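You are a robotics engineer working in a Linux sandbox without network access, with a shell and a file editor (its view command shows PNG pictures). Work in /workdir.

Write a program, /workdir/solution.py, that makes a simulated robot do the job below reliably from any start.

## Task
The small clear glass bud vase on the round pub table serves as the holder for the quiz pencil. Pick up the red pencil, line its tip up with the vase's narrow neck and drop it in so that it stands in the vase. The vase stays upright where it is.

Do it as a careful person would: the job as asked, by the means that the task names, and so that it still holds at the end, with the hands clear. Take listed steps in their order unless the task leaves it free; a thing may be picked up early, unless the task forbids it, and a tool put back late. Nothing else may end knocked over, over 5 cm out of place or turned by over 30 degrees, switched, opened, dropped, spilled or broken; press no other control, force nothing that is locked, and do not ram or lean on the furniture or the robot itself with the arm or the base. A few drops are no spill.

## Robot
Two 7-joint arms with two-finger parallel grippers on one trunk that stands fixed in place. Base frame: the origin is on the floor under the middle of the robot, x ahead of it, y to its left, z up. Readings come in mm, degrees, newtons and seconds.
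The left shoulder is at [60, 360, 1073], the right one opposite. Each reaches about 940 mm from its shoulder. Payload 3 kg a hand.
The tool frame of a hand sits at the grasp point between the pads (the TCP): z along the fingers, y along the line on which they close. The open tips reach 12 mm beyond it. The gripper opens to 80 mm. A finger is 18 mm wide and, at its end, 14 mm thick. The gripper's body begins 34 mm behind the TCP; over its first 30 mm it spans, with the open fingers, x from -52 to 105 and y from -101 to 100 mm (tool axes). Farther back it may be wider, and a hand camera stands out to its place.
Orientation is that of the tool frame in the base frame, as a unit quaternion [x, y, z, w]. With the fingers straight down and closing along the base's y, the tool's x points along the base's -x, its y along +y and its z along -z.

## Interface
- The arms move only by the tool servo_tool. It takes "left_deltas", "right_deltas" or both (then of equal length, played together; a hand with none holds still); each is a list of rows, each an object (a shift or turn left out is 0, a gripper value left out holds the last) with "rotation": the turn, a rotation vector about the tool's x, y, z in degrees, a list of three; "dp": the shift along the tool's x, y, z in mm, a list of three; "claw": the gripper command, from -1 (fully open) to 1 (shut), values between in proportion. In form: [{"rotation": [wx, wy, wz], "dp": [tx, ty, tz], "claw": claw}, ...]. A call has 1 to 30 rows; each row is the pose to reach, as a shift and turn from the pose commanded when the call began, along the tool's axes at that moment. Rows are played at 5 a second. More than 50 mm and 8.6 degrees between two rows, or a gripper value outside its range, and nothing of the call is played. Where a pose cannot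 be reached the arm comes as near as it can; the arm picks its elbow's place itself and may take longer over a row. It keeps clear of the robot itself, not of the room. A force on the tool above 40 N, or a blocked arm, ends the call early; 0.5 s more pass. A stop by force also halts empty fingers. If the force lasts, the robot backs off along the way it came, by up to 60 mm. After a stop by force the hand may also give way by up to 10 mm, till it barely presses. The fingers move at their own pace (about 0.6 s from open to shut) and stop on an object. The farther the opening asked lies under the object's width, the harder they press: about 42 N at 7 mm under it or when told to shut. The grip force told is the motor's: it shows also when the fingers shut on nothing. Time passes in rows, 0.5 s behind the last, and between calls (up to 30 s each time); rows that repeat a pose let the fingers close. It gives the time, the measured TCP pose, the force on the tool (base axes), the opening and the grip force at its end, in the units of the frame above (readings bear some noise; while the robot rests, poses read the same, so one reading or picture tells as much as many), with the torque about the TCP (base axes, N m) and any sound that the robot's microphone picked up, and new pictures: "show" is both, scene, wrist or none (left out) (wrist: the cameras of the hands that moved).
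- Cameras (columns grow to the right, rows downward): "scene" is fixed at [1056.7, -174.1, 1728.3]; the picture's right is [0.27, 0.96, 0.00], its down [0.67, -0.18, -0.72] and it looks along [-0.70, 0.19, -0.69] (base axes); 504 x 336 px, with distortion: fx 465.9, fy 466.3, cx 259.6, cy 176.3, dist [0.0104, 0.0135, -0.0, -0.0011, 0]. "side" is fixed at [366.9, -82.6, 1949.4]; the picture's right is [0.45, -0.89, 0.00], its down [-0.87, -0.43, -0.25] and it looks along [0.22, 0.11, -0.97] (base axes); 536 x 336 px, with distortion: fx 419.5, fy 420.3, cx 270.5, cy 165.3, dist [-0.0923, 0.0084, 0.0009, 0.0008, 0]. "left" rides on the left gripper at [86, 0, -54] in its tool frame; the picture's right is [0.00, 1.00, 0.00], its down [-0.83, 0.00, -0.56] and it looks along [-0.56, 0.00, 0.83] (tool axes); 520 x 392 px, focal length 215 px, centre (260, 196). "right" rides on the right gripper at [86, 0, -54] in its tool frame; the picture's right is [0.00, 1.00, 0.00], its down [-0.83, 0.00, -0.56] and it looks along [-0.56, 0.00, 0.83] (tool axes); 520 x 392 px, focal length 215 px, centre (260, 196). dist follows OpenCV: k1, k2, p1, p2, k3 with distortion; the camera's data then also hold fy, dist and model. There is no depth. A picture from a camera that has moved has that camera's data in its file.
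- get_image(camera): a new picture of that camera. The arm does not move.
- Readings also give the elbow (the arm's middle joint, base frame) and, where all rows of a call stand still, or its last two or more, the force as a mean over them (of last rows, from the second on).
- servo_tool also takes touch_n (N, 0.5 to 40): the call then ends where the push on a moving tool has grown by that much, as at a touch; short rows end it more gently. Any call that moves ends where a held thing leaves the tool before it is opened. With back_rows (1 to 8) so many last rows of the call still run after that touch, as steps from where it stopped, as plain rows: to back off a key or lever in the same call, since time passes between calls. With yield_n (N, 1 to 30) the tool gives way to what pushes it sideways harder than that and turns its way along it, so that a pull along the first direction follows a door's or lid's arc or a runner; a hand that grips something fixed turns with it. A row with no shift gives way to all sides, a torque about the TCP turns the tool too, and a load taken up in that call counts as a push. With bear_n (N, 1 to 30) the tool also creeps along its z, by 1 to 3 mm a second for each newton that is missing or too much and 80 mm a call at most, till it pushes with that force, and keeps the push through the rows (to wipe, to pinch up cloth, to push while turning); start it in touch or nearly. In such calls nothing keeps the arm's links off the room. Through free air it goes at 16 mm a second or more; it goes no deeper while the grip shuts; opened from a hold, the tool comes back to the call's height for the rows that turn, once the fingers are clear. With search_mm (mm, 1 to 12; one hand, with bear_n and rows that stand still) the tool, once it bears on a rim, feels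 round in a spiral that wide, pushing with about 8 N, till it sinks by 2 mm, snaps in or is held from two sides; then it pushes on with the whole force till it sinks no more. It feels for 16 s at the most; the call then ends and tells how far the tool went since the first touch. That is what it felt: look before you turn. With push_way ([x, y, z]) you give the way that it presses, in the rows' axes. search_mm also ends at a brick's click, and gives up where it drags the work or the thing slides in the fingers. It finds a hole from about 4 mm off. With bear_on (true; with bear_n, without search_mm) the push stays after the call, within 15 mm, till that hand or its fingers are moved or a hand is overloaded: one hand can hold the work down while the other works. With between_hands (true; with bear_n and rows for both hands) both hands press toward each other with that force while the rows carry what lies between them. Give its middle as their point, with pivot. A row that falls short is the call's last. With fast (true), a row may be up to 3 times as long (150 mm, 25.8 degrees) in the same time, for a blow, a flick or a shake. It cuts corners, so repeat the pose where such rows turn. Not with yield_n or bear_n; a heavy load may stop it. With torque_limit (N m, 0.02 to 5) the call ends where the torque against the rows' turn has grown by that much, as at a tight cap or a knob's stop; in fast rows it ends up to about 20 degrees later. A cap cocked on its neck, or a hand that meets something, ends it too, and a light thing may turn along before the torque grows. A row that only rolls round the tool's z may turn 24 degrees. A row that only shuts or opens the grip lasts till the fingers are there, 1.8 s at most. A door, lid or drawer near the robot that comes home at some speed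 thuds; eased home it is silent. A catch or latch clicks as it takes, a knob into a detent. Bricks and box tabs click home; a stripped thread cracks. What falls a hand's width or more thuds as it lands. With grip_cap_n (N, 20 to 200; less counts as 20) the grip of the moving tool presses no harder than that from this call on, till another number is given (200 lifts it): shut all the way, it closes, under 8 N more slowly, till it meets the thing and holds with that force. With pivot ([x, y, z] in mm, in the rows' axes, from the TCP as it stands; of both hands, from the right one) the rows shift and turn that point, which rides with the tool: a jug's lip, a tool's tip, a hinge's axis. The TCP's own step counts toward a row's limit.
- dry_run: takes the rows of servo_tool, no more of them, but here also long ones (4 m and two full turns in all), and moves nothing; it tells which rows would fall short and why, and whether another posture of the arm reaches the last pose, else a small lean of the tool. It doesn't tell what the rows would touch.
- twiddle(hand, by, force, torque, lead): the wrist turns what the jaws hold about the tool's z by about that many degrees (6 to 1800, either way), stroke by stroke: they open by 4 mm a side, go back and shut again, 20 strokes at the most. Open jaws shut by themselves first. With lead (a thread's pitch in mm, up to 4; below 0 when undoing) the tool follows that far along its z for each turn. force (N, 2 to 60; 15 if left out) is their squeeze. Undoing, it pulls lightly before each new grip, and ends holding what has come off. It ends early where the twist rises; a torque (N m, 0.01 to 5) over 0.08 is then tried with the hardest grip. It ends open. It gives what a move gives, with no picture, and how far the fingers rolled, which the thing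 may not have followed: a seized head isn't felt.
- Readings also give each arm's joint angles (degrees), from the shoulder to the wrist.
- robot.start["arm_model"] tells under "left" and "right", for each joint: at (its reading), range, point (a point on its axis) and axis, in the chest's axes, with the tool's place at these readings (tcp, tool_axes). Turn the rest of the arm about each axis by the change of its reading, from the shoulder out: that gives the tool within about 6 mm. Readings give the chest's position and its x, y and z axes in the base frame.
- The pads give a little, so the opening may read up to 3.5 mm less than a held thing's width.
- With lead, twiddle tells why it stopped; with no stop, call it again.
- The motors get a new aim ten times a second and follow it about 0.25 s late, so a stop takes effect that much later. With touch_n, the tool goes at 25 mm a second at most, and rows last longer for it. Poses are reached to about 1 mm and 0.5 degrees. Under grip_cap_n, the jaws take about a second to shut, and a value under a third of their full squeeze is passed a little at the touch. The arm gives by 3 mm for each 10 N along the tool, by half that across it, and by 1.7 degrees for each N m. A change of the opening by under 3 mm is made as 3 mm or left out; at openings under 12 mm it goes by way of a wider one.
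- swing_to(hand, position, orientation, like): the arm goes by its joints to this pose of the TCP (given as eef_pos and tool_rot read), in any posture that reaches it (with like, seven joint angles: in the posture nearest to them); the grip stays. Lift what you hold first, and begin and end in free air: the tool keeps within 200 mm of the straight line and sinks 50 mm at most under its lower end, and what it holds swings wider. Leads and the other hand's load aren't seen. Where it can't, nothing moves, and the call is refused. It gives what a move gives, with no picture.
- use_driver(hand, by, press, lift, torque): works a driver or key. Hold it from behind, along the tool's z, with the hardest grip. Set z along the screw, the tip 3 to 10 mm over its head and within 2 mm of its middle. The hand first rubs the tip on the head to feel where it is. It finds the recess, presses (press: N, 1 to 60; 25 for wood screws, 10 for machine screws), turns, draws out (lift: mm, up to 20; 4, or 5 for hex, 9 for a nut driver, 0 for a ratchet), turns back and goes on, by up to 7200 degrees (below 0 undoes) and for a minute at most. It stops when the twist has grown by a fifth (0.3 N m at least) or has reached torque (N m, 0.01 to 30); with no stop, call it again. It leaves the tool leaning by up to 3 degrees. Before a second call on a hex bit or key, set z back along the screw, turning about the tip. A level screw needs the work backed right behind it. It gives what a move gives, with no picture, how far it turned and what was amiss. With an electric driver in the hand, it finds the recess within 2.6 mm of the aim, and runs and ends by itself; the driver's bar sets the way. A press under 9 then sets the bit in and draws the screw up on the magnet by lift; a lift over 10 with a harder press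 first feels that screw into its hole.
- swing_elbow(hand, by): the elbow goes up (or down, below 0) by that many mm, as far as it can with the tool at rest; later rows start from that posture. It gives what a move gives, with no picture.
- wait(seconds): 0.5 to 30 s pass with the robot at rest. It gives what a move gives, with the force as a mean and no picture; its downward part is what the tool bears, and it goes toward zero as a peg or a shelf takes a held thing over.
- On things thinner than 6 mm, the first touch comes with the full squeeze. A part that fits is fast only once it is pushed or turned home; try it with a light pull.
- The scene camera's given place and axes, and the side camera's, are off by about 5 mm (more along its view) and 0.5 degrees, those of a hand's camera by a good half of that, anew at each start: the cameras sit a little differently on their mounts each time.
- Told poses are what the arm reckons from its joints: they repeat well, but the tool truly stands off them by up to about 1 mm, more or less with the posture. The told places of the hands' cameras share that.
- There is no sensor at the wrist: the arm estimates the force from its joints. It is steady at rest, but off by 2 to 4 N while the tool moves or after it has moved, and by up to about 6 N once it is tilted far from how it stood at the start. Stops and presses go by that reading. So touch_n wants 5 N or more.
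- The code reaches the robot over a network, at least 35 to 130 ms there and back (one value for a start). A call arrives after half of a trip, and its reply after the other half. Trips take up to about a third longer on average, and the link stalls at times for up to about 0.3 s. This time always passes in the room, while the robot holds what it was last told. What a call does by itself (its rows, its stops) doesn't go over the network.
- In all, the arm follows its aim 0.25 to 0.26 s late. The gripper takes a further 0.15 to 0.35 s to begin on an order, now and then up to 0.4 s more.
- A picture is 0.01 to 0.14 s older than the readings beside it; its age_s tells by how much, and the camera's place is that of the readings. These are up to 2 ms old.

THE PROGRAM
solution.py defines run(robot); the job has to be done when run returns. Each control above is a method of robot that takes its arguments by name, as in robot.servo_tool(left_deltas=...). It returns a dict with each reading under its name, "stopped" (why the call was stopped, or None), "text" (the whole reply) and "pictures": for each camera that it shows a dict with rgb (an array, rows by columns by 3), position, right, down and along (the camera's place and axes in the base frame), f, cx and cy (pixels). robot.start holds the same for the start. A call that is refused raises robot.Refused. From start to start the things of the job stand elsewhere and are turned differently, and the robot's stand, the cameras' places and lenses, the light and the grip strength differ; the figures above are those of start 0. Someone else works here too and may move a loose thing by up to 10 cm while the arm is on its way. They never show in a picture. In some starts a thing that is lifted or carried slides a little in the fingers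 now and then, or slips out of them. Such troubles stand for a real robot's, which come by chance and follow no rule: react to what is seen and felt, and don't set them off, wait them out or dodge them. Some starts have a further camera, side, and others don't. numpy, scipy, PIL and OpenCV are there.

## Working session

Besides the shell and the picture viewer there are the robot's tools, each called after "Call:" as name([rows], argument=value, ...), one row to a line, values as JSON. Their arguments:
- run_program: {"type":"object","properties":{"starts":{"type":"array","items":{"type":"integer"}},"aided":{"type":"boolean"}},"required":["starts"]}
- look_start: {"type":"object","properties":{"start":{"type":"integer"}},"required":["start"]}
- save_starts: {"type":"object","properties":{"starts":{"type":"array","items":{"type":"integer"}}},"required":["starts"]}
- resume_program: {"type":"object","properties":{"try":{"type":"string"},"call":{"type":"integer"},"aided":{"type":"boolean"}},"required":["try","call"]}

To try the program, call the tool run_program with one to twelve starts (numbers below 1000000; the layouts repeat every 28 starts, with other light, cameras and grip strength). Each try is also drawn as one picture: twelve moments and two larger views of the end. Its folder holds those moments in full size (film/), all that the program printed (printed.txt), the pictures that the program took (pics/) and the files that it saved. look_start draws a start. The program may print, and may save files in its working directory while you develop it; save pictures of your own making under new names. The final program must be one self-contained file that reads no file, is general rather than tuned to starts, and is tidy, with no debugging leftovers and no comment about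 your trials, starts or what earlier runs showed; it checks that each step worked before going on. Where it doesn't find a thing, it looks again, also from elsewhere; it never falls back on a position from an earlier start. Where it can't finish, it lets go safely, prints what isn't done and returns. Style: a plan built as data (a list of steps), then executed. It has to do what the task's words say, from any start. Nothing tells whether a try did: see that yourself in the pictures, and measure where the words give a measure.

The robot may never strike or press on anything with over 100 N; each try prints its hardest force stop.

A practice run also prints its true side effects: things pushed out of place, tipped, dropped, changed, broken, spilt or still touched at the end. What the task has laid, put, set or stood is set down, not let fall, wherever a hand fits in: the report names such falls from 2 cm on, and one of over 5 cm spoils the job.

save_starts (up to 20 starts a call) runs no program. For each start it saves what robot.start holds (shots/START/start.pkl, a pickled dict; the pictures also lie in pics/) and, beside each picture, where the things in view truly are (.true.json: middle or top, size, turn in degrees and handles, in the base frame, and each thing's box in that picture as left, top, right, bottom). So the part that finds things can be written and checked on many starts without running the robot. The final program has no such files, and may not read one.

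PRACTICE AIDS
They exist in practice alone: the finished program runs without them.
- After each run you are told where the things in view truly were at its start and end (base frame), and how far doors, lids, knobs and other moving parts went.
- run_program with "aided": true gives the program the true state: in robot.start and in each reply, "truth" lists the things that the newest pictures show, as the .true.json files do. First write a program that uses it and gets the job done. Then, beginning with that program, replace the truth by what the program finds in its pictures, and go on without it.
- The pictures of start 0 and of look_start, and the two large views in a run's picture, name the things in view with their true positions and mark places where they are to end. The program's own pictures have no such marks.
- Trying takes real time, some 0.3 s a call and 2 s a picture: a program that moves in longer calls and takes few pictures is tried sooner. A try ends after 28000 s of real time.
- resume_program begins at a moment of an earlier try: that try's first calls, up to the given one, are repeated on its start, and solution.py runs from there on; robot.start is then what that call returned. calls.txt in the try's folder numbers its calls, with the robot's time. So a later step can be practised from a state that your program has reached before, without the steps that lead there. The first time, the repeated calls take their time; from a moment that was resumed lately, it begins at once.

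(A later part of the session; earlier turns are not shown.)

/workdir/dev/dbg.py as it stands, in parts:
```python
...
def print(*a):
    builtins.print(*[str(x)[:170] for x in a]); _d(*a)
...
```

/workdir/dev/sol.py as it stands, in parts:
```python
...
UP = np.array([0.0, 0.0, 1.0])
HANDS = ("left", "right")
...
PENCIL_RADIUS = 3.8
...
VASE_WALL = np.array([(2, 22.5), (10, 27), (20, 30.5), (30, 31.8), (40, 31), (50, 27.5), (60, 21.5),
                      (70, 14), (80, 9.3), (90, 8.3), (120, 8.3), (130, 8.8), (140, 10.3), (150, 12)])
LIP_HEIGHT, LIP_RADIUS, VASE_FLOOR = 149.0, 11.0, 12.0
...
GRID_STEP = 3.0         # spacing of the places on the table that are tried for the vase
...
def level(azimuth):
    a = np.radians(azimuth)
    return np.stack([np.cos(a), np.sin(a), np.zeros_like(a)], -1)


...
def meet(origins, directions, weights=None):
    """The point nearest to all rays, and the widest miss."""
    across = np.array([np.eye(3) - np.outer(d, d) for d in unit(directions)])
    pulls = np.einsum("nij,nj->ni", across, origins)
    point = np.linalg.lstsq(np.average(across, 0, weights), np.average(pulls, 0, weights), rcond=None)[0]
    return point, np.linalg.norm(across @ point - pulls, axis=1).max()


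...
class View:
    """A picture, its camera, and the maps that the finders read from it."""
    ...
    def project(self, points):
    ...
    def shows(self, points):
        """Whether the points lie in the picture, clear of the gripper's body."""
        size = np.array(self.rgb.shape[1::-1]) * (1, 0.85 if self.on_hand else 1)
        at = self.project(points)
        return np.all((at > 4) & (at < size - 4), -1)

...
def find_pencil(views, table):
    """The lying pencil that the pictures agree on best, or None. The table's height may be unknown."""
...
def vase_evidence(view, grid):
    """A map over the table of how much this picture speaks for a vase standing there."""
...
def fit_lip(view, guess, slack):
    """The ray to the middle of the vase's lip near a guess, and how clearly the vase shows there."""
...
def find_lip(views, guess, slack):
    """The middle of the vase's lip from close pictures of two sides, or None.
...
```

```bash
cd /workdir; sed -n 270,520p dev/p_job.py
```

```text
                self.keep_above(LIP_HEIGHT)
            goal, pose = self.aim_at_pencil(visit), rig.pose(self.hand)
            offset = goal.position - pose.position
            if np.linalg.norm(offset[:2]) < 5:
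                return Pencil(visit.held.middle + offset @ pose.axes * (1, 0, 1), visit.held.toward_tip)
        raise Setback("the fingers could not be set round the pencil")

    def take(self, visit):
        rig, self.hand = self.rig, visit.hand
        rig.grip(self.hand, PICK_OPENING)
        self.go_over(visit)
        self.check_vase(visit)
        self.misses[visit.hand, visit.grip] += 1
        self.go_down(visit)
        held = self.straddle(visit)
        rig.grip(self.hand, 0)
        self.check_grip()
        self.misses.clear()
        self.stage, self.table_touched, self.setbacks_in_grip = HELD, True, 0
        rig.held[self.hand] = held
        self.go_up()
        self.check_grip()

    def lay(self, visit):
        """From the top of a visit, lay the held pencil on the table."""
        self.go_down(visit)
        self.check_grip()
        if self.touch_table(visit.poses[0]) is None:
            raise Setback("there is no table under the pencil")
        self.pencil = in_room(visit.poses[0], visit.held)
        self.release(PICK_OPENING)
        self.stage = LOOSE
        self.go_up()

    def upright_at(self, height):
        """The tool's pose that has the held pencil on the vase's axis, its tip this far over the lip."""
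        held = self.rig.held[self.hand]
        upright = Pencil(self.lip + UP * (TIP_END + max(height, -deepest_tip(held))), -UP)
        return holding(held, upright, self.rig.pose(self.hand).axes[:, 1])

    def feel_down(self, height):
        """Lower the tip inside the neck; where it catches, ease off and try beside that place."""
        rig, middle = self.rig, self.lip
        around = level(np.array([0, 180, 90, 270, 45, 225, 135, 315]))
        for nudge in (np.zeros(3), *1.8 * around, *3.2 * around):
            self.lip = middle + nudge
            tip = point_on(in_room(rig.pose(self.hand), rig.held[self.hand]), TIP_END)
            rig.glide(self.hand, self.upright_at(tip[2] - middle[2]))
            caught = rig.glide(self.hand, self.upright_at(height), step=1.5, touch=8)
            self.check_grip()
            if not caught:
                return
            rig.glide(self.hand, raised(rig.pose(self.hand), 1))  # any higher, a caught tip may lift the vase
        raise Setback("the tip keeps catching in the neck")

    def sight_pencil(self, views, lip):
        self.check_grip()
        pencil = find_held(views, self.rig.pose(self.hand), self.rig.held[self.hand], lip)
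        if pencil is None:
            raise Setback("the pencil is not seen in the fingers")
        return pencil

    def believe(self, pencil, share):
        """Move the held pencil's place in the hand this share of the way to where it was seen."""
        rig = self.rig
        rig.held[self.hand] = between(rig.held[self.hand], in_hand(rig.pose(self.hand), pencil), share)

    # ------------------------------------------------------------ the steps

    def gauge_table(self):
        if self.table is None:
            self.table = self.search_pencil().middle[2] - PENCIL_RADIUS
            self.keep_above(LIP_HEIGHT)

    def find_vase(self):
        for guess in self.lip_guesses():
            views = self.look_closely(guess)
            if views is None:
                continue
            lip = find_lip(views, guess, 14)
            if self.stage == LOOSE and find_standing(views, guess if lip is None else lip):
                self.stage = STANDING
                return
            if lip is not None:
                self.lip = lip
                if not self.table_touched:
                    self.table = lip[2] - LIP_HEIGHT
                return
            self.rig.shun_last_look()
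        raise Setback("no vase was seen on the table")

    def find_lying_pencil(self):
        self.pencil = self.search_pencil()
        self.keep_above(LIP_HEIGHT)

    def bring_into_reach(self):
        self.pick = self.pick_for_vase(self.pencil)
        if self.pick is not None:
            return
        for pick, place in self.shifts():
            self.pick = self.pick_for_vase(in_room(place.poses[0], pick.held))
            if self.pick is not None:
                self.take(pick)
                self.go_over(place)
                self.check_vase(place)
                self.lay(place)
                return
        raise Setback("no hand can take the pencil where it lies")

    def pick_up(self):
        self.take(self.pick)

    def carry(self):
        rig = self.rig
        plan = self.insertion(self.hand, rig.held[self.hand])
        if plan is None:
            raise Setback("it cannot go into the vase as it is held")
        posture, self.watch = plan
        rig.park(OTHER[self.hand])
        rig.swing(self.hand, posture)
        self.check_grip()
        rig.grip(OTHER[self.hand], FULL_OPENING)

    def line_up(self):
        """Look and correct, by the mean of the looks that agree, till a further look changes little."""
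        rig, agreeing = self.rig, 0
        for _ in range(8):
            views = rig.look_from(OTHER[self.hand], self.watch)
            lip = find_lip(views, self.lip, 14)
            if lip is None:
                raise Setback("the vase is not seen where it stood")
            pencil = self.sight_pencil(views, lip)
            lip = cross_check(rig.look("scene"), views, lip, pencil)
            tip, tilt = point_on(pencil, TIP_END) - lip, angle(pencil.toward_tip, -UP)
            miss = np.linalg.norm(tip[:2])
            agreeing = agreeing + 1 if miss < 4 and abs(tip[2] - HOVER) < 6 and tilt < 1.5 else 1
            self.lip = self.lip + (lip - self.lip) / agreeing
            self.believe(pencil, 1 / agreeing)
            if tilt > 5:
                self.carry()
                continue
            rig.glide(self.hand, self.upright_at(HOVER), step=4)
            if agreeing > 1 and miss / agreeing < 0.7:
                return
        raise Setback("the tip does not stay over the neck")

    def enter_neck(self):
        rig = self.rig
        self.way_up = [raised(rig.pose(self.hand), 20)]
        if any(rig.glide(self.hand, self.upright_at(height), step=3, touch=9) for height in (8, -12)):
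            raise Setback("a force stopped the tip at the lip")
        pencil = self.sight_pencil(rig.look_from(OTHER[self.hand], self.watch), self.lip)
        miss, tilt = off_axis(self.lip, pencil), angle(pencil.toward_tip, -UP)
        if miss > 5 or tilt > 4:
            raise Setback("the tip is not seen inside the lip")
        if miss > 2.5 or tilt > 1.5:
            self.believe(pencil, 1)

    def lower(self):
        for height in (-55, -100):
            self.feel_down(height)
        self.rig.glide(self.hand, self.upright_at(-LIP_HEIGHT), step=2, touch=8)  # a touch now is the vase's floor
        self.check_grip()

    def let_go(self):
        self.release(50)
        self.stage = RELEASED
        self.keep_above(STANDING_HEIGHT)
        self.go_up()

    def check_result(self):
        views = self.look_closely(self.lip)
        if views is None or not find_standing(views, self.lip):
            raise Setback("the pencil is not seen standing in the vase")
        self.stage = STANDING

    def clear_hands(self):
        self.park(HANDS)

    def get_clear(self):
        if self.stage == RELEASED or self.stage == HELD and not self.holds_pencil():
            self.stage = LOOSE
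            self.keep_above(STANDING_HEIGHT)
        if self.stage != HELD and self.hand is not None and self.rig.opening(self.hand) < PICK_OPENING - 5:
            self.release(PICK_OPENING)
        self.go_up()

    def drop_bad_grip(self):
        self.setbacks_in_grip += 1
        if self.setbacks_in_grip >= 3:
            self.lay_back()

    def lay_back(self):
        places = self.put_downs(self.hand, self.rig.held[self.hand])
        if not places:
            raise Setback("there is no place to lay it")
        self.go_over(places[0])
        self.lay(places[0])


ANY = (LOOSE, HELD, RELEASED, STANDING)
PLAN = [
    Step("gauge the table's height", Job.gauge_table, (LOOSE,)),
    Step("find the vase", Job.find_vase, (LOOSE, HELD)),
    Step("find the pencil", Job.find_lying_pencil, (LOOSE,)),
    Step("lay the pencil where its eraser end can be taken", Job.bring_into_reach, (LOOSE,)),
    Step("pick up the pencil", Job.pick_up, (LOOSE,)),
    Step("carry the pencil upright over the vase", Job.carry, (HELD,)),
    Step("line the tip up with the neck", Job.line_up, (HELD,)),
    Step("put the tip inside the lip", Job.enter_neck, (HELD,)),
    Step("lower the pencil into the vase", Job.lower, (HELD,)),
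    Step("drop the pencil in", Job.let_go, (HELD,)),
    Step("check the result", Job.check_result, (RELEASED,)),
    Step("take the hands away", Job.clear_hands, (STANDING,)),
]
RECOVER = [
    Step("get clear of table and vase", Job.get_clear, ANY),
    Step("lay the pencil down for a new grip", Job.drop_bad_grip, (HELD,)),
    Step("look at the table anew", Job.look_afresh, (LOOSE, HELD)),
]
GIVE_UP = [
    Step("get clear of table and vase", Job.get_clear, ANY),
    Step("lay the pencil back on the table", Job.lay_back, (HELD,)),
    Step("take the hands away", Job.clear_hands, ANY),
]


def execute(job, steps):
    """Do the steps that apply to the pencil's stage; gives what could not be done, or None."""
    for step in steps:
        if job.stage in step.stages:
            try:
                step.action(job)
            except (Setback, job.rig.robot.Refused) as trouble:
                print(f"Could not {step.name}: {trouble}")
                return step.name
    return None


def run(robot):
    job = Job(robot)
    for attempt in range(ATTEMPTS):
        undone = execute(job, RECOVER + PLAN if attempt else PLAN)
        if undone is None:
            print("Done: the pencil stands in the vase.")
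            return
    for _ in range(3):
        if execute(job, GIVE_UP) is None:
            break
    print(f"Not done: could not {undone}.")
```

```bash
cd /workdir; sed -n 1,4p runs/026_start410/calls.txt | cut -c1-300; echo ...; sed -n 95,135p runs/026_start410/calls.txt | cut -c1-330; ls runs/026_start410/pics | grep png | head -90 | tr '\n' ' '
```

```text
1 3.9 s swing_to
2 6.0 s swing_to
3 7.2 s wait
4 7.4 s get_image
...
95 145.2 s wait
96 145.4 s get_image
97 146.7 s swing_to
98 148.6 s swing_to
99 149.8 s wait
100 150.0 s get_image
101 151.7 s swing_to
102 151.8 s get_image
103 151.9 s get_image
104 152.1 s get_image
105 152.2 s get_image
106 156.4 s swing_to
107 157.6 s wait
108 157.8 s get_image
109 159.7 s swing_to
110 160.9 s wait
111 161.0 s get_image
112 163.9 s servo_tool
113 166.2 s swing_to
114 168.2 s swing_to
115 170.4 s servo_tool
116 171.6 s servo_tool
117 173.5 s servo_tool
118 174.5 s servo_tool
119 177.2 s servo_tool
120 179.3 s swing_to
121 181.4 s swing_to
122 181.5 s get_image
123 181.7 s get_image
124 181.8 s get_image
125 181.9 s get_image
126 184.2 s swing_to
127 185.4 s wait
128 185.5 s get_image
129 187.5 s swing_to
130 189.3 s swing_to
131 190.6 s wait
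132 190.8 s get_image
133 195.8 s swing_to
134 199.1 s swing_to
135 200.4 s wait
000_left.png 000_right.png 000_scene.png 000_side.png 005_right.png 009_right.png 013_right.png 016_right.png 021_left.png 026_right.png 033_right.png 038_right.png 044_right.png 049_right.png 055_left.png 060_right.png 066_left.png 070_left.png 074_left.png 079_left.png 086_left.png 093_right.png 100_left.png 104_left.png 110_left.png 113_left.png 119_left.png 123_right.png 126_scene.png 127_side.png 128_left.png 129_right.png 132_right.png 136_right.png 149_scene.png 150_side.png 151_left.png 152_right.png 155_right.png 159_right.png 164_left.png 167_left.png 173_left.png 176_left.png 182_left.png 186_right.png 193_right.png 197_right.png 202_right.png 206_right.png 213_left.png 217_right.png 223_left.png 227_left.png 230_left.png 234_left.png 239_left.png 245_right.png 250_left.png 253_left.png 258_left.png 263_left.png 270_left.png 275_right.png 278_scene.png 279_side.png 280_left.png 281_right.png 284_right.png 288_right.png 291_right.png 296_right.png 299_right.png 303_right.png 310_left.png 315_right.png 321_right.png 326_right.png 330_right.png 334_right.png 340_left.png 345_right.png 350_right.png 353_right.png 356_right.png 361_right.png 368_left.png 373_right.png 380_right.png 384_right.png 
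```

Call:
save_starts(starts=[410])

```text
shots/410: start.pkl, pics/000_scene.true.json, pics/000_right.true.json, pics/000_left.true.json, pics/000_side.true.json
```

```bash
cd /workdir; cat shots/410/pics/000_scene.true.json; echo; cat dev/t5.py | head -40; cat dev/sheet.py; cat runs/026_start410/pics/132_right.json; echo; cat runs/026_start410/pics/136_right.json; ls runs/026_start410/film; python3 dev/sheet.py /tmp/s1.png 2 700 shots/410/pics/000_scene.png shots/410/pics/000_side.png shots/410/pics/000_left.png shots/410/pics/000_right.png
```

```text
{"time_s": 0.0, "things": [{"name": "pencil", "centre": [738.0, -33.0, 1070.0], "size": [172.0, 8.0, 8.0], "yaw": 129.0, "tilt": 0, "foot_top_z": [1066.0, 1074.0], "box": [288, 232, 316, 317]}, {"name": "bud vase", "top": [673.0, -110.0, 1078.0], "size": [47.0, 47.0], "yaw": -69.0}, {"name": "bud vase", "centre": [673.0, -110.0, 1141.0], "size": [69.0, 69.0, 150.0], "yaw": -69.0, "tilt": 0, "foot_top_z": [1066.0, 1216.0], "box": [234, 227, 270, 282]}, {"name": "marker", "centre": [827.0, -233.0, 1075.0], "size": [15.0, 130.0, 17.0], "yaw": -135.0, "tilt": 1, "foot_top_z": [1065.0, 1084.0], "box": [236, 334, 248, 353]}]}
from sol import *
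from t1 import truth
import pickle,time,sys
np.set_printoptions(suppress=True, linewidth=200)
class Fake: pass
def setq(rig,hand,q):
    rig.now=dict(rig.now); rig.now[hand+'_joint angles']=q
def edge(rig,hand,goal,held):
    r=rig.route(hand,goal)
    if r is None: return None
    q=[rig.joints(hand)]+r; qs=np.vstack([np.linspace(a,b,15) for a,b in zip(q,q[1:])])
    t=rig.arms[hand].chain(qs)[2]; m=t.position+t.axes@held.middle
    return len(r), round(476-np.hypot(m[:,0]-926,m[:,1]-7).max()), round(m[:,2].max()-1066), round(np.abs(np.diff(q,axis=0)).max(1).sum())
def mk(i):
    s=pickle.load(open(f'/workdir/shots/{i}/start.pkl','rb')); T=truth(i); t=T['pencil']
    r=Fake(); r.start=s
    j=Job(r); j.table=1066.; j.keep_above(LIP_HEIGHT); j.lip=np.array([*T['vase'],1215.]); j.pencil=Pencil(np.array(t['centre'],float),level(t['yaw']))
    return j,T
if __name__=='__main__':
  for i in map(int,sys.argv[1:]):
    t0=time.time(); j,T=mk(i); t=T['pencil']
    p=find_pencil(j.views,1066.)
    v=j.pick_for_vase(j.pencil)
    print(i,round((p.middle-t['centre'])@p.toward_tip,1),end=' ')
    if v is None:
        for pick in j.picks(j.pencil, (-62, -30, 0, 30, 60))[:16]:
            for place in j.put_downs(pick.hand, pick.held)[:4]:
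                v = j.pick_for_vase(in_room(place.poses[0], pick.held))
                if v: break
            if v: break
        if v is None: print('FAIL'); continue
        setq(j.rig,OTHER[pick.hand],j.rig.rest[OTHER[pick.hand]]); setq(j.rig,pick.hand,pick.joints[-1]); j.rig.held[pick.hand]=pick.held
        print('RELOC',pick.hand,tuple(pick.grip),in_room(place.poses[0], pick.held).middle[:2].round(),edge(j.rig,pick.hand,place.joints[-1],pick.held),end=' '); j.rig.held[pick.hand]=None
    q,w=j.insertion(v.hand,v.held)
    setq(j.rig,OTHER[v.hand],j.rig.rest[OTHER[v.hand]]); setq(j.rig,v.hand,v.joints[-1]); j.rig.held[v.hand]=v.held
    tool=j.rig.arms[OTHER[v.hand]].chain(w)[2]; eye=tool.position+tool.axes@CAMERA_PLACE; d=j.lip+UP*20-eye
    print(v.hand,tuple(v.grip),'edge',edge(j.rig,v.hand,q,v.held),'az',np.degrees(np.arctan2(d[:,1],d[:,0])).round(),np.linalg.norm(d,axis=1).round(),round(time.time()-t0,1))
import sys,cv2,numpy as np
out,cols,w=sys.argv[1],int(sys.argv[2]),int(sys.argv[3])
ims=[]
for f in sys.argv[4:]:
    im=cv2.resize(cv2.imread(f),(w,w*3//4),interpolation=cv2.INTER_CUBIC); cv2.putText(im,f.split('/')[-1][:-4],(4,16),0,0.5,(0,255,255),1); ims.append(im)
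while len(ims)%cols: ims.append(ims[0]*0)
cv2.imwrite(out,np.vstack([np.hstack(ims[i:i+cols]) for i in range(0,len(ims),cols)]))
{"position": [405.4, -304.4, 1338.8], "right": [0.6423, 0.7665, 0.0028], "down": [0.5871, -0.4942, 0.6411], "along": [0.4928, -0.4101, -0.7674], "f": 215.2, "cx": 260.0, "cy": 196.0, "age_s": 0.037}
{"position": [420.2, -476.2, 1338.8], "right": [0.4928, 0.5855, 0.6435], "down": [0.7646, -0.6445, 0.0008], "along": [0.4152, 0.4917, -0.7654], "f": 215.2, "cx": 260.0, "cy": 196.0, "age_s": 0.038}00_0s.png
01_33s.png
02_70s.png
03_104s.png
04_150s.png
05_196s.png
06_311s.png
07_423s.png
08_543s.png
09_638s.png
10_710s.png
11_776s.png
```

View /tmp/s1.png

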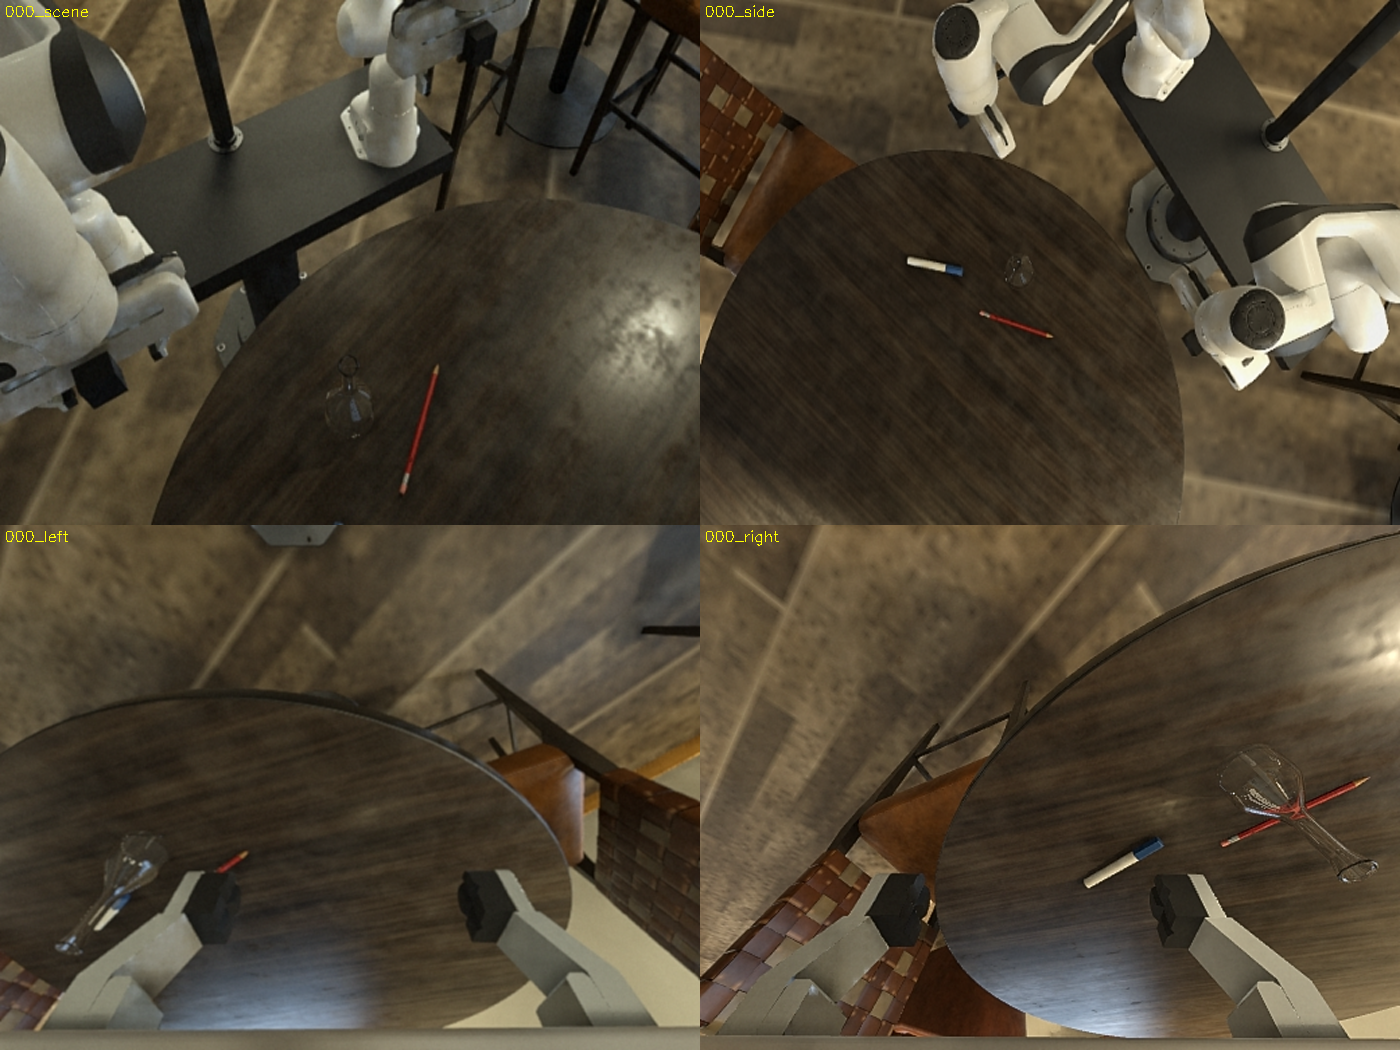

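```bash
cd /workdir/dev; cat > t31.py <<'EOF'
from sol import *
import json,glob,pickle,sys
from PIL import Image
np.set_printoptions(suppress=True, linewidth=200, precision=2)
def load(run,name):
    f=f'/workdir/runs/{run}/pics/{name}'
    d=json.load(open(f+'.json')); d['rgb']=np.array(Image.open(f+'.png').convert('RGB'))
    return View(d, name.split('_')[1] in HANDS)
if __name__=='__main__':
    run='026_start410'
    vs=[load(run,'000_'+c) for c in ('scene','side','left','right')]
    p=find_pencil(vs,None); print('pencil',p)
    table=p.middle[2]-PENCIL_RADIUS
    x, y = np.meshgrid(np.arange(340, 1050, GRID_STEP), np.arange(-450, 450, GRID_STEP))
    for tb in (table,1066.):
        grid = np.dstack([x, y, np.full_like(x, tb)])
        es=[vase_evidence(v,grid) for v in vs]; e=sum(es)
        i=np.unravel_index(np.argmax(e),e.shape); print(tb,grid[i],[float(k[i]) for k in es])
        j=np.unravel_index(np.argmin(np.hypot(x-673,y+110)),e.shape); print(' true',[float(k[j]) for k in es])
    names=sorted(f.split('/')[-1][:-4] for f in glob.glob(f'/workdir/runs/{run}/pics/*.png'))
    lip=np.array([673,-110,1215.])
    for n in names:
        v=load(run,n)
        if v.on_hand:
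            print(n,v.eye,'dist',np.linalg.norm(lip-v.eye).round(),'px',v.project(lip).round(),'match',round(float(fit_lip(v,lip,10)[1]),3) if v.shows(lip) else None)
EOF
python3 t31.py
```

```text
pencil Pencil(middle=array([ 733.49,  -35.99, 1048.94]), toward_tip=array([-0.63,  0.78, -0.  ]))
1045.1379080085903 [ 508.   -420.   1045.14] [0.008421189151704311, 0.061770547181367874, 0.0, 0.0036255863960832357]
 true [0.03051833249628544, 0.005868362262845039, 0.0020456602796912193, 0.00234978087246418]
1066.0 [ 673. -111. 1066.] [0.025777526199817657, 0.008832196705043316, 0.03649432584643364, 0.0474572591483593]
 true [0.025777526199817657, 0.008832196705043316, 0.03649432584643364, 0.0474572591483593]
000_left [ 361.8  186.1 1372.6] dist 458.0 px [ 52. 314.] match 0.152
000_right [ 503.1 -338.8 1357.6] dist 319.0 px [491. 256.] match 0.177
005_right [ 387.1 -440.5 1338.8] dist 454.0 px [449. 320.] match 0.183
009_right [ 486.2 -299.1 1339.3] dist 293.0 px [583. 519.] match None
013_right [ 398.6 -366.4 1338.7] dist 395.0 px [583. 201.] match None
016_right [ 444.1 -533.6 1339.8] dist 497.0 px [414. 189.] match 0.217
021_left [ 465.8  152.9 1357.6] dist 364.0 px [130. 289.] match 0.182
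026_right [ 465.6 -151.  1357.2] dist 255.0 px [232. 256.] match 0.173
033_right [ 589.7  -59.8 1340. ] dist 158.0 px [283. 124.] match 0.162
038_right [ 685.9 -206.3 1310.8] dist 136.0 px [308. 166.] match 0.23
044_right [ 641.2 -176.2 1338.9] dist 144.0 px [225. 186.] match 0.136
049_right [ 561.5  -19.3 1310.4] dist 173.0 px [199. 207.] match 0.151
055_left [ 253.7  167.  1357.3] dist 522.0 px [154. 334.] match None
060_right [ 253.8 -165.9 1357. ] dist 446.0 px [250. 327.] match 0.121
066_left [ 870.1  310.1 1335.3] dist 479.0 px [231. 519.] match None
070_left [ 853.   102.7 1408.2] dist 339.0 px [583. 519.] match None
074_left [ 838.1  195.8 1408.6] dist 398.0 px [583. 519.] match None
079_left [ 927.   352.6 1335.1] dist 541.0 px [316. 519.] match None
086_left [ 595.7  213.3 1293.8] dist 342.0 px [ 95. 280.] match 0.11
093_right [ 595.9   92.8 1357.9] dist 260.0 px [435. 179.] match 0.175
100_left [ 845.2  143.2 1335.7] dist 329.0 px [ 583. -127.] match None
104_left [ 886.2  290.1 1408.5] dist 493.0 px [583. 250.] match None
110_left [ 847.5  222.  1366. ] dist 404.0 px [ 33. 519.] match None
113_left [ 786.9   20.  1403.5] dist 256.0 px [583. 519.] match None
119_left [ 425.8  372.8 1357.5] dist 561.0 px [ 42. 322.] match 0.158
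123_right [ 426.4 -186.5 1357.4] dist 295.0 px [400. 254.] match 0.159
128_left [ 323.3  360.6 1436.6] dist 627.0 px [ -6. 288.] match None
129_right [ 323.6 -358.3 1435.1] dist 482.0 px [401. 289.] match 0.153
132_right [ 405.4 -304.4 1338.8] dist 353.0 px [583. 169.] match None
136_right [ 420.2 -476.2 1338.8] dist 462.0 px [407. 172.] match 0.2
151_left [ 323.3  360.5 1436.6] dist 627.0 px [ -6. 288.] match None
152_right [ 323.9 -359.1 1435.8] dist 482.0 px [401. 289.] match 0.136
155_right [ 356.9 -384.3 1318.2] dist 431.0 px [450. 274.] match 0.152
159_right [ 506.7 -507.  1345.8] dist 450.0 px [392. 296.] match 0.184
164_left [ 678.4  122.6 1347.1] dist 268.0 px [260. 448.] match None
167_left [ 670.   -33.1 1378.3] dist 181.0 px [395. 514.] match None
173_left [ 673.4   60.6 1346.6] dist 215.0 px [ 441. -127.] match None
176_left [ 770.3  206.  1377.5] dist 368.0 px [364. 112.] match 0.152
182_left [ 465.7  154.5 1365.3] dist 368.0 px [132. 284.] match 0.112
186_right [ 389.   -58.5 1301.8] dist 301.0 px [221. 279.] match 0.079
193_right [ 845.7 -116.8 1346.5] dist 217.0 px [583. 519.] match None
197_right [ 813.7   67.6 1346.2] dist 262.0 px [ 97. 519.] match None
202_right [ 906.9 -124.4 1346.2] dist 269.0 px [403. 519.] match None
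206_right [ 750.2  -92.7 1342.4] dist 150.0 px [583. 472.] match None
213_left [ 254.   168.  1365.2] dist 525.0 px [155. 329.] match None
217_right [ 253.8 -165.8 1364.4] dist 449.0 px [251. 323.] match 0.121
223_left [ 611.1   20.3 1342.5] dist 193.0 px [108. 471.] match None
227_left [ 729.1  157.1 1346.3] dist 303.0 px [326. 365.] match None
230_left [ 741.5  135.6 1346.6] dist 287.0 px [290. 430.] match None
234_left [ 692.2  -30.8 1377.4] dist 182.0 px [404. 519.] match None
239_left [ 596.3  213.7 1301.4] dist 344.0 px [ 98. 275.] match 0.1
245_right [ 538.5  114.2 1300.5] dist 275.0 px [ 94. 252.] match 0.161
250_left [ 635.5   95.5 1318.5] dist 233.0 px [-63. 129.] match None
253_left [ 687.1  184.9 1318.5] dist 313.0 px [ 76. 244.] match 0.169
258_left [ 670.3   70.2 1347.1] dist 223.0 px [ 89. 519.] match None
263_left [ 730.2  240.9 1342.9] dist 378.0 px [320. 312.] match 0.162
270_left [ 413.6  327.8 1365.5] dist 531.0 px [  8. 297.] match 0.131
275_right [ 426.1  -66.1 1302.2] dist 266.0 px [381. 259.] match 0.137
280_left [ 322.9  360.6 1436.6] dist 627.0 px [ -7. 290.] match None
281_right [ 323.5 -358.6 1436.5] dist 483.0 px [401. 290.] match 0.142
284_right [ 365.6 -332.7 1317.7] dist 393.0 px [551. 242.] match None
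288_right [ 527.6 -263.5 1346.2] dist 249.0 px [583. 519.] match None
291_right [ 499.5 -204.1 1342.7] dist 235.0 px [583. 519.] match None
296_right [ 349.6 -385.9 1317.6] dist 437.0 px [446. 276.] match 0.15
299_right [ 375.1 -482.  1317.8] dist 488.0 px [307. 298.] match 0.048
303_right [ 551.  -491.6 1347.4] dist 422.0 px [ 28. 293.] match 0.204
310_left [ 465.4  152.7 1364.6] dist 367.0 px [132. 283.] match 0.106
315_right [ 408.6   54.7 1301.7] dist 323.0 px [213. 283.] match 0.063
321_right [ 767.  -185.9 1342.5] dist 176.0 px [583. 519.] match None
326_right [ 904.4 -269.7 1346.2] dist 310.0 px [305. 519.] match None
330_right [ 937.  -330.1 1342. ] dist 366.0 px [231. 421.] match None
334_right [ 831.3 -210.3 1346.2] dist 229.0 px [583. 519.] match None
340_left [ 254.2  167.  1365.5] dist 524.0 px [155. 330.] match None
345_right [ 253.8 -165.5 1365.2] dist 449.0 px [251. 323.] match 0.158
350_right [ 780.3  -68.9 1415.6] dist 231.0 px [439. 519.] match None
353_right [ 858.5 -251.5 1346.4] dist 268.0 px [472. 519.] match None
356_right [ 829.1 -284.4 1343.1] dist 267.0 px [423. 519.] match None
361_right [ 867.3  -53.  1347.1] dist 242.0 px [-63. 519.] match None
368_left [ 596.3  213.1 1301.8] dist 343.0 px [ 97. 274.] match 0.119
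373_right [ 538.6  114.1 1302.6] dist 276.0 px [ 94. 252.] match 0.169
380_right [ 788.9 -126.9 1346.6] dist 176.0 px [583. 519.] match None
384_right [ 894.5 -187.2 1347. ] dist 269.0 px [296. 511.] match None
390_right [ 706.5 -146.9 1346.8] dist 141.0 px [-37.  96.] match None
393_right [ 777.5 -285.  1377.8] dist 261.0 px [ 95. 201.] match 0.191
399_left [ 413.9  327.3 1364.8] dist 530.0 px [  7. 298.] match 0.112
404_right [ 566.4 -590.1 1302. ] dist 499.0 px [291. 311.] match 0.199
409_left [ 324.3  360.  1435.7] dist 625.0 px [ -7. 289.] match None
410_right [ 323.  -359.5 1436.7] dist 484.0 px [401. 289.] match 0.13
414_right [ 391.3 -426.3 1346.7] dist 444.0 px [133. 323.] match 0.056
418_right [ 580.8 -514.1 1318. ] dist 427.0 px [ 61. 272.] match 0.215
423_right [ 431.1 -473.5 1346.5] dist 456.0 px [401. 211.] match 0.19
427_right [ 396.3 -252.6 1318.6] dist 328.0 px [583. 124.] match None
431_right [ 534.2  -57.5 1317.8] dist 181.0 px [227. 206.] match 0.157
435_right [ 629.8 -224.5 1318.1] dist 160.0 px [258. 188.] match 0.206
439_left [ 465.3  154.1 1365.3] dist 368.0 px [132. 284.] match 0.112
444_right [ 408.3   54.2 1301.9] dist 323.0 px [213. 283.] match 0.075
451_right [ 563.7 -113.6 1346.7] dist 171.0 px [263. 177.] match 0.14
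455_right [ 684.5 -242.  1317.4] dist 167.0 px [276. 196.] match 0.25
462_right [ 578.7 -185.1 1360.5] dist 189.0 px [258. 199.] match 0.146
464_left [ 592.6   70.1 1162.4] dist 204.0 px [ 62. 519.] match None
467_left [ 589.7   68.1 1132.7] dist 213.0 px [-47. 519.] match None
479_right [ 578.1 -185.8 1360.3] dist 189.0 px [259. 200.] match 0.153
494_right [ 578.6 -185.4 1361.4] dist 190.0 px [258. 199.] match 0.155
496_left [ 470.9  120.2 1162. ] dist 311.0 px [-63. 519.] match None
499_left [ 470.1  121.7 1132.6] dist 319.0 px [-63. 519.] match None
510_right [ 578.9 -185.4 1380.6] dist 205.0 px [246. 198.] match 0.171
514_right [ 713.3 -222.1 1380.5] dist 204.0 px [260. 212.] match 0.249
519_right [ 713.2 -222.3 1380.5] dist 204.0 px [260. 212.] match 0.256
522_right [ 578.6 -185.5 1380.4] dist 205.0 px [245. 199.] match 0.149
529_right [ 578.5 -185.5 1380.4] dist 205.0 px [245. 199.] match 0.139
532_right [ 713.9 -222.  1381. ] dist 204.0 px [260. 212.] match 0.198
549_right [ 547.7  -91.5 1361.6] dist 194.0 px [264. 199.] match 0.095
553_right [ 589.6 -206.6 1361.8] dist 195.0 px [258. 200.] match 0.129
```

```bash
cd /workdir/dev; cat > t32.py <<'EOF'
from t31 import *
run='026_start410'
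for pair in (('132_right','136_right'),('005_right','009_right'),('033_right','038_right'),('044_right','049_right')):
    vs=[load(run,n) for n in pair]
    g,_=meet([v.eye for v in vs],[v.axes[2] for v in vs])
    rays,ms=zip(*[fit_lip(v,g,14) for v in vs])
    print(pair,'guess',g,'match',np.round(ms,3),'lip',find_lip(vs,g,14))
    for v,n,r in zip(vs,pair,rays):
        im=v.rgb.astype(np.uint8)[...,::-1].copy()
        lip=v.eye+r*np.linalg.norm(g-v.eye)
        for z,rad in VASE_WALL:
            pts=v.project(lip+UP*(z-LIP_HEIGHT)+level(np.arange(0,360,30.))*rad)
            for p in pts: cv2.circle(im,tuple(int(k) for k in p),0,(0,255,0))
        cv2.imwrite(f'/tmp/{n}.png',im)
EOF
python3 t32.py; python3 sheet.py /tmp/s2.png 3 520 /tmp/132_right.png /tmp/136_right.png ../runs/026_start410/film/05_196s.png /tmp/033_right.png /tmp/038_right.png ../runs/026_start410/pics/149_scene.png; ls ../shots | wc -l; nproc
```

```text
('132_right', '136_right') guess [ 499.28 -382.45 1192.79] match [0.12 0.09] lip [ 506.94 -385.   1200.28]
('005_right', '009_right') guess [ 507.06 -419.16 1194.05] match [0.09 0.06] lip None
('033_right', '038_right') guess [ 711.85  -59.71 1193.73] match [0.04 0.05] lip None
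('044_right', '049_right') guess [ 703.11  -71.02 1192.55] match [0.07 0.06] lip None
41
2
```

View /tmp/s2.png

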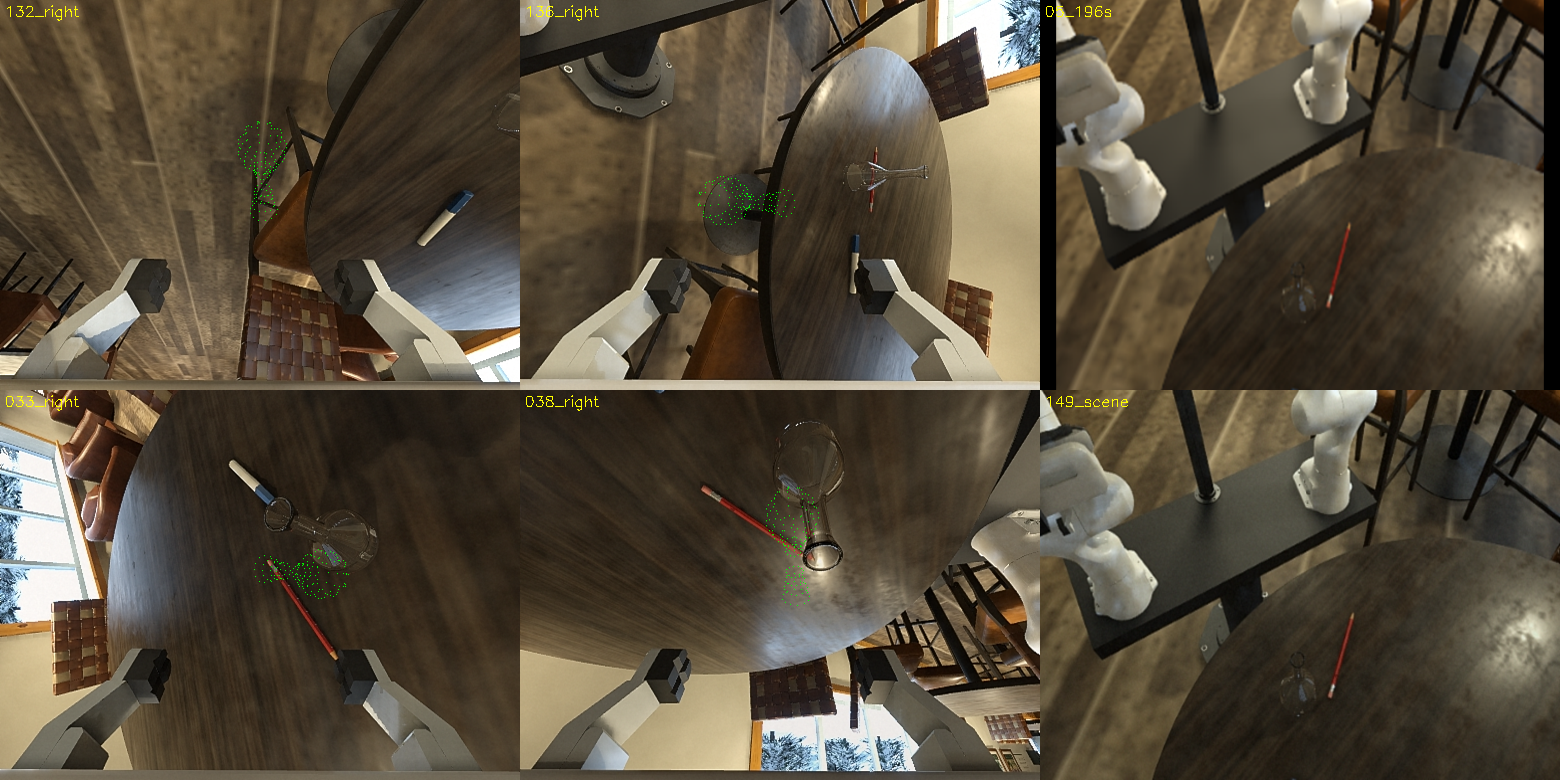

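```bash
cd /workdir
cp -r dev dev_v4 2>/dev/null; du -sh dev runs shots; df -h /workdir | tail -1
```

```text
450M	dev
3.7G	runs
134M	shots
/dev/vda        252G  6.2G   75G   8% /
```

Call:
save_starts(starts=[2000,2001,2002,2003,2004,2005,2006,2007,2008,2009,2010,2011,2012,2013,2014,2015,2016,2017,2018,2019])

```text
shots/2000: start.pkl, pics/000_scene.true.json, pics/000_right.true.json, pics/000_left.true.json, pics/000_side.true.json
shots/2001: start.pkl, pics/000_scene.true.json, pics/000_right.true.json, pics/000_left.true.json, pics/000_side.true.json
shots/2002: start.pkl, pics/000_scene.true.json, pics/000_right.true.json, pics/000_left.true.json, pics/000_side.true.json
shots/2003: start.pkl, pics/000_scene.true.json, pics/000_right.true.json, pics/000_left.true.json, pics/000_side.true.json
shots/2004: start.pkl, pics/000_scene.true.json, pics/000_right.true.json, pics/000_left.true.json, pics/000_side.true.json
shots/2005: start.pkl, pics/000_scene.true.json, pics/000_right.true.json, pics/000_left.true.json, pics/000_side.true.json
shots/2006: start.pkl, pics/000_scene.true.json, pics/000_right.true.json, pics/000_left.true.json, pics/000_side.true.json
shots/2007: start.pkl, pics/000_scene.true.json, pics/000_right.true.json, pics/000_left.true.json, pics/000_side.true.json
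shots/2008: start.pkl, pics/000_scene.true.json, pics/000_right.true.json, pics/000_left.true.json, pics/000_side.true.json
shots/2009: start.pkl, pics/000_scene.true.json, pics/000_right.true.json, pics/000_left.true.json, pics/000_side.true.json
shots/2010: start.pkl, pics/000_scene.true.json, pics/000_right.true.json, pics/000_left.true.json, pics/000_side.true.json
shots/2011: start.pkl, pics/000_scene.true.json, pics/000_right.true.json, pics/000_left.true.json, pics/000_side.true.json
shots/2012: start.pkl, pics/000_scene.true.json, pics/000_right.true.json, pics/000_left.true.json, pics/000_side.true.json
shots/2013: start.pkl, pics/000_scene.true.json, pics/000_right.true.json, pics/000_left.true.json, pics/000_side.true.json
shots/2014: start.pkl, pics/000_scene.true.json, pics/000_right.true.json, pics/000_left.true.json, pics/000_side.true.json
shots/2015: start.pkl, pics/000_scene.true.json, pics/000_right.true.json, pics/000_left.true.json, pics/000_side.true.json
shots/2016: start.pkl, pics/000_scene.true.json, pics/000_right.true.json, pics/000_left.true.json, pics/000_side.true.json
shots/2017: start.pkl, pics/000_scene.true.json, pics/000_right.true.json, pics/000_left.true.json, pics/000_side.true.json
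shots/2018: start.pkl, pics/000_scene.true.json, pics/000_right.true.json, pics/000_left.true.json, pics/000_side.true.json
shots/2019: start.pkl, pics/000_scene.true.json, pics/000_right.true.json, pics/000_left.true.json, pics/000_side.true.json
```

Call:
save_starts(starts=[2020,2021,2022,2023,2024,2025,2026,2027,2028,2029,2030,2031,2032,2033,2034,2035,2036,2037,2038,2039])

```text
shots/2020: start.pkl, pics/000_scene.true.json, pics/000_right.true.json, pics/000_left.true.json, pics/000_side.true.json
shots/2021: start.pkl, pics/000_scene.true.json, pics/000_right.true.json, pics/000_left.true.json, pics/000_side.true.json
shots/2022: start.pkl, pics/000_scene.true.json, pics/000_right.true.json, pics/000_left.true.json, pics/000_side.true.json
shots/2023: start.pkl, pics/000_scene.true.json, pics/000_right.true.json, pics/000_left.true.json, pics/000_side.true.json
shots/2024: start.pkl, pics/000_scene.true.json, pics/000_right.true.json, pics/000_left.true.json, pics/000_side.true.json
shots/2025: start.pkl, pics/000_scene.true.json, pics/000_right.true.json, pics/000_left.true.json, pics/000_side.true.json
shots/2026: start.pkl, pics/000_scene.true.json, pics/000_right.true.json, pics/000_left.true.json, pics/000_side.true.json
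shots/2027: start.pkl, pics/000_scene.true.json, pics/000_right.true.json, pics/000_left.true.json, pics/000_side.true.json
shots/2028: start.pkl, pics/000_scene.true.json, pics/000_right.true.json, pics/000_left.true.json, pics/000_side.true.json
shots/2029: start.pkl, pics/000_scene.true.json, pics/000_right.true.json, pics/000_left.true.json, pics/000_side.true.json
shots/2030: start.pkl, pics/000_scene.true.json, pics/000_right.true.json, pics/000_left.true.json, pics/000_side.true.json
shots/2031: start.pkl, pics/000_scene.true.json, pics/000_right.true.json, pics/000_left.true.json, pics/000_side.true.json
shots/2032: start.pkl, pics/000_scene.true.json, pics/000_right.true.json, pics/000_left.true.json, pics/000_side.true.json
shots/2033: start.pkl, pics/000_scene.true.json, pics/000_right.true.json, pics/000_left.true.json, pics/000_side.true.json
shots/2034: start.pkl, pics/000_scene.true.json, pics/000_right.true.json, pics/000_left.true.json, pics/000_side.true.json
shots/2035: start.pkl, pics/000_scene.true.json, pics/000_right.true.json, pics/000_left.true.json, pics/000_side.true.json
shots/2036: start.pkl, pics/000_scene.true.json, pics/000_right.true.json, pics/000_left.true.json, pics/000_side.true.json
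shots/2037: start.pkl, pics/000_scene.true.json, pics/000_right.true.json, pics/000_left.true.json, pics/000_side.true.json
shots/2038: start.pkl, pics/000_scene.true.json, pics/000_right.true.json, pics/000_left.true.json, pics/000_side.true.json
shots/2039: start.pkl, pics/000_scene.true.json, pics/000_right.true.json, pics/000_left.true.json, pics/000_side.true.json
```

Call:
save_starts(starts=[2040,2041,2042,2043,2044,2045,2046,2047,2048,2049,2050,2051,2052,2053,2054,2055,2056,2057,2058,2059])

```text
shots/2040: start.pkl, pics/000_scene.true.json, pics/000_right.true.json, pics/000_left.true.json, pics/000_side.true.json
shots/2041: start.pkl, pics/000_scene.true.json, pics/000_right.true.json, pics/000_left.true.json, pics/000_side.true.json
shots/2042: start.pkl, pics/000_scene.true.json, pics/000_right.true.json, pics/000_left.true.json, pics/000_side.true.json
shots/2043: start.pkl, pics/000_scene.true.json, pics/000_right.true.json, pics/000_left.true.json, pics/000_side.true.json
shots/2044: start.pkl, pics/000_scene.true.json, pics/000_right.true.json, pics/000_left.true.json, pics/000_side.true.json
shots/2045: start.pkl, pics/000_scene.true.json, pics/000_right.true.json, pics/000_left.true.json, pics/000_side.true.json
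shots/2046: start.pkl, pics/000_scene.true.json, pics/000_right.true.json, pics/000_left.true.json, pics/000_side.true.json
shots/2047: start.pkl, pics/000_scene.true.json, pics/000_right.true.json, pics/000_left.true.json, pics/000_side.true.json
shots/2048: start.pkl, pics/000_scene.true.json, pics/000_right.true.json, pics/000_left.true.json, pics/000_side.true.json
shots/2049: start.pkl, pics/000_scene.true.json, pics/000_right.true.json, pics/000_left.true.json, pics/000_side.true.json
shots/2050: start.pkl, pics/000_scene.true.json, pics/000_right.true.json, pics/000_left.true.json, pics/000_side.true.json
shots/2051: start.pkl, pics/000_scene.true.json, pics/000_right.true.json, pics/000_left.true.json, pics/000_side.true.json
shots/2052: start.pkl, pics/000_scene.true.json, pics/000_right.true.json, pics/000_left.true.json, pics/000_side.true.json
shots/2053: start.pkl, pics/000_scene.true.json, pics/000_right.true.json, pics/000_left.true.json, pics/000_side.true.json
shots/2054: start.pkl, pics/000_scene.true.json, pics/000_right.true.json, pics/000_left.true.json, pics/000_side.true.json
shots/2055: start.pkl, pics/000_scene.true.json, pics/000_right.true.json, pics/000_left.true.json, pics/000_side.true.json
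shots/2056: start.pkl, pics/000_scene.true.json, pics/000_right.true.json, pics/000_left.true.json, pics/000_side.true.json
shots/2057: start.pkl, pics/000_scene.true.json, pics/000_right.true.json, pics/000_left.true.json, pics/000_side.true.json
shots/2058: start.pkl, pics/000_scene.true.json, pics/000_right.true.json, pics/000_left.true.json, pics/000_side.true.json
shots/2059: start.pkl, pics/000_scene.true.json, pics/000_right.true.json, pics/000_left.true.json, pics/000_side.true.json
```

Call:
save_starts(starts=[2060,2061,2062,2063,2064,2065,2066,2067,2068,2069,2070,2071,2072,2073,2074,2075,2076,2077,2078,2079])

```text
shots/2060: start.pkl, pics/000_scene.true.json, pics/000_right.true.json, pics/000_left.true.json, pics/000_side.true.json
shots/2061: start.pkl, pics/000_scene.true.json, pics/000_right.true.json, pics/000_left.true.json, pics/000_side.true.json
shots/2062: start.pkl, pics/000_scene.true.json, pics/000_right.true.json, pics/000_left.true.json, pics/000_side.true.json
shots/2063: start.pkl, pics/000_scene.true.json, pics/000_right.true.json, pics/000_left.true.json, pics/000_side.true.json
shots/2064: start.pkl, pics/000_scene.true.json, pics/000_right.true.json, pics/000_left.true.json, pics/000_side.true.json
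shots/2065: start.pkl, pics/000_scene.true.json, pics/000_right.true.json, pics/000_left.true.json, pics/000_side.true.json
shots/2066: start.pkl, pics/000_scene.true.json, pics/000_right.true.json, pics/000_left.true.json, pics/000_side.true.json
shots/2067: start.pkl, pics/000_scene.true.json, pics/000_right.true.json, pics/000_left.true.json, pics/000_side.true.json
shots/2068: start.pkl, pics/000_scene.true.json, pics/000_right.true.json, pics/000_left.true.json, pics/000_side.true.json
shots/2069: start.pkl, pics/000_scene.true.json, pics/000_right.true.json, pics/000_left.true.json, pics/000_side.true.json
shots/2070: start.pkl, pics/000_scene.true.json, pics/000_right.true.json, pics/000_left.true.json, pics/000_side.true.json
shots/2071: start.pkl, pics/000_scene.true.json, pics/000_right.true.json, pics/000_left.true.json, pics/000_side.true.json
shots/2072: start.pkl, pics/000_scene.true.json, pics/000_right.true.json, pics/000_left.true.json, pics/000_side.true.json
shots/2073: start.pkl, pics/000_scene.true.json, pics/000_right.true.json, pics/000_left.true.json, pics/000_side.true.json
shots/2074: start.pkl, pics/000_scene.true.json, pics/000_right.true.json, pics/000_left.true.json, pics/000_side.true.json
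shots/2075: start.pkl, pics/000_scene.true.json, pics/000_right.true.json, pics/000_left.true.json, pics/000_side.true.json
shots/2076: start.pkl, pics/000_scene.true.json, pics/000_right.true.json, pics/000_left.true.json, pics/000_side.true.json
shots/2077: start.pkl, pics/000_scene.true.json, pics/000_right.true.json, pics/000_left.true.json, pics/000_side.true.json
shots/2078: start.pkl, pics/000_scene.true.json, pics/000_right.true.json, pics/000_left.true.json, pics/000_side.true.json
shots/2079: start.pkl, pics/000_scene.true.json, pics/000_right.true.json, pics/000_left.true.json, pics/000_side.true.json
```

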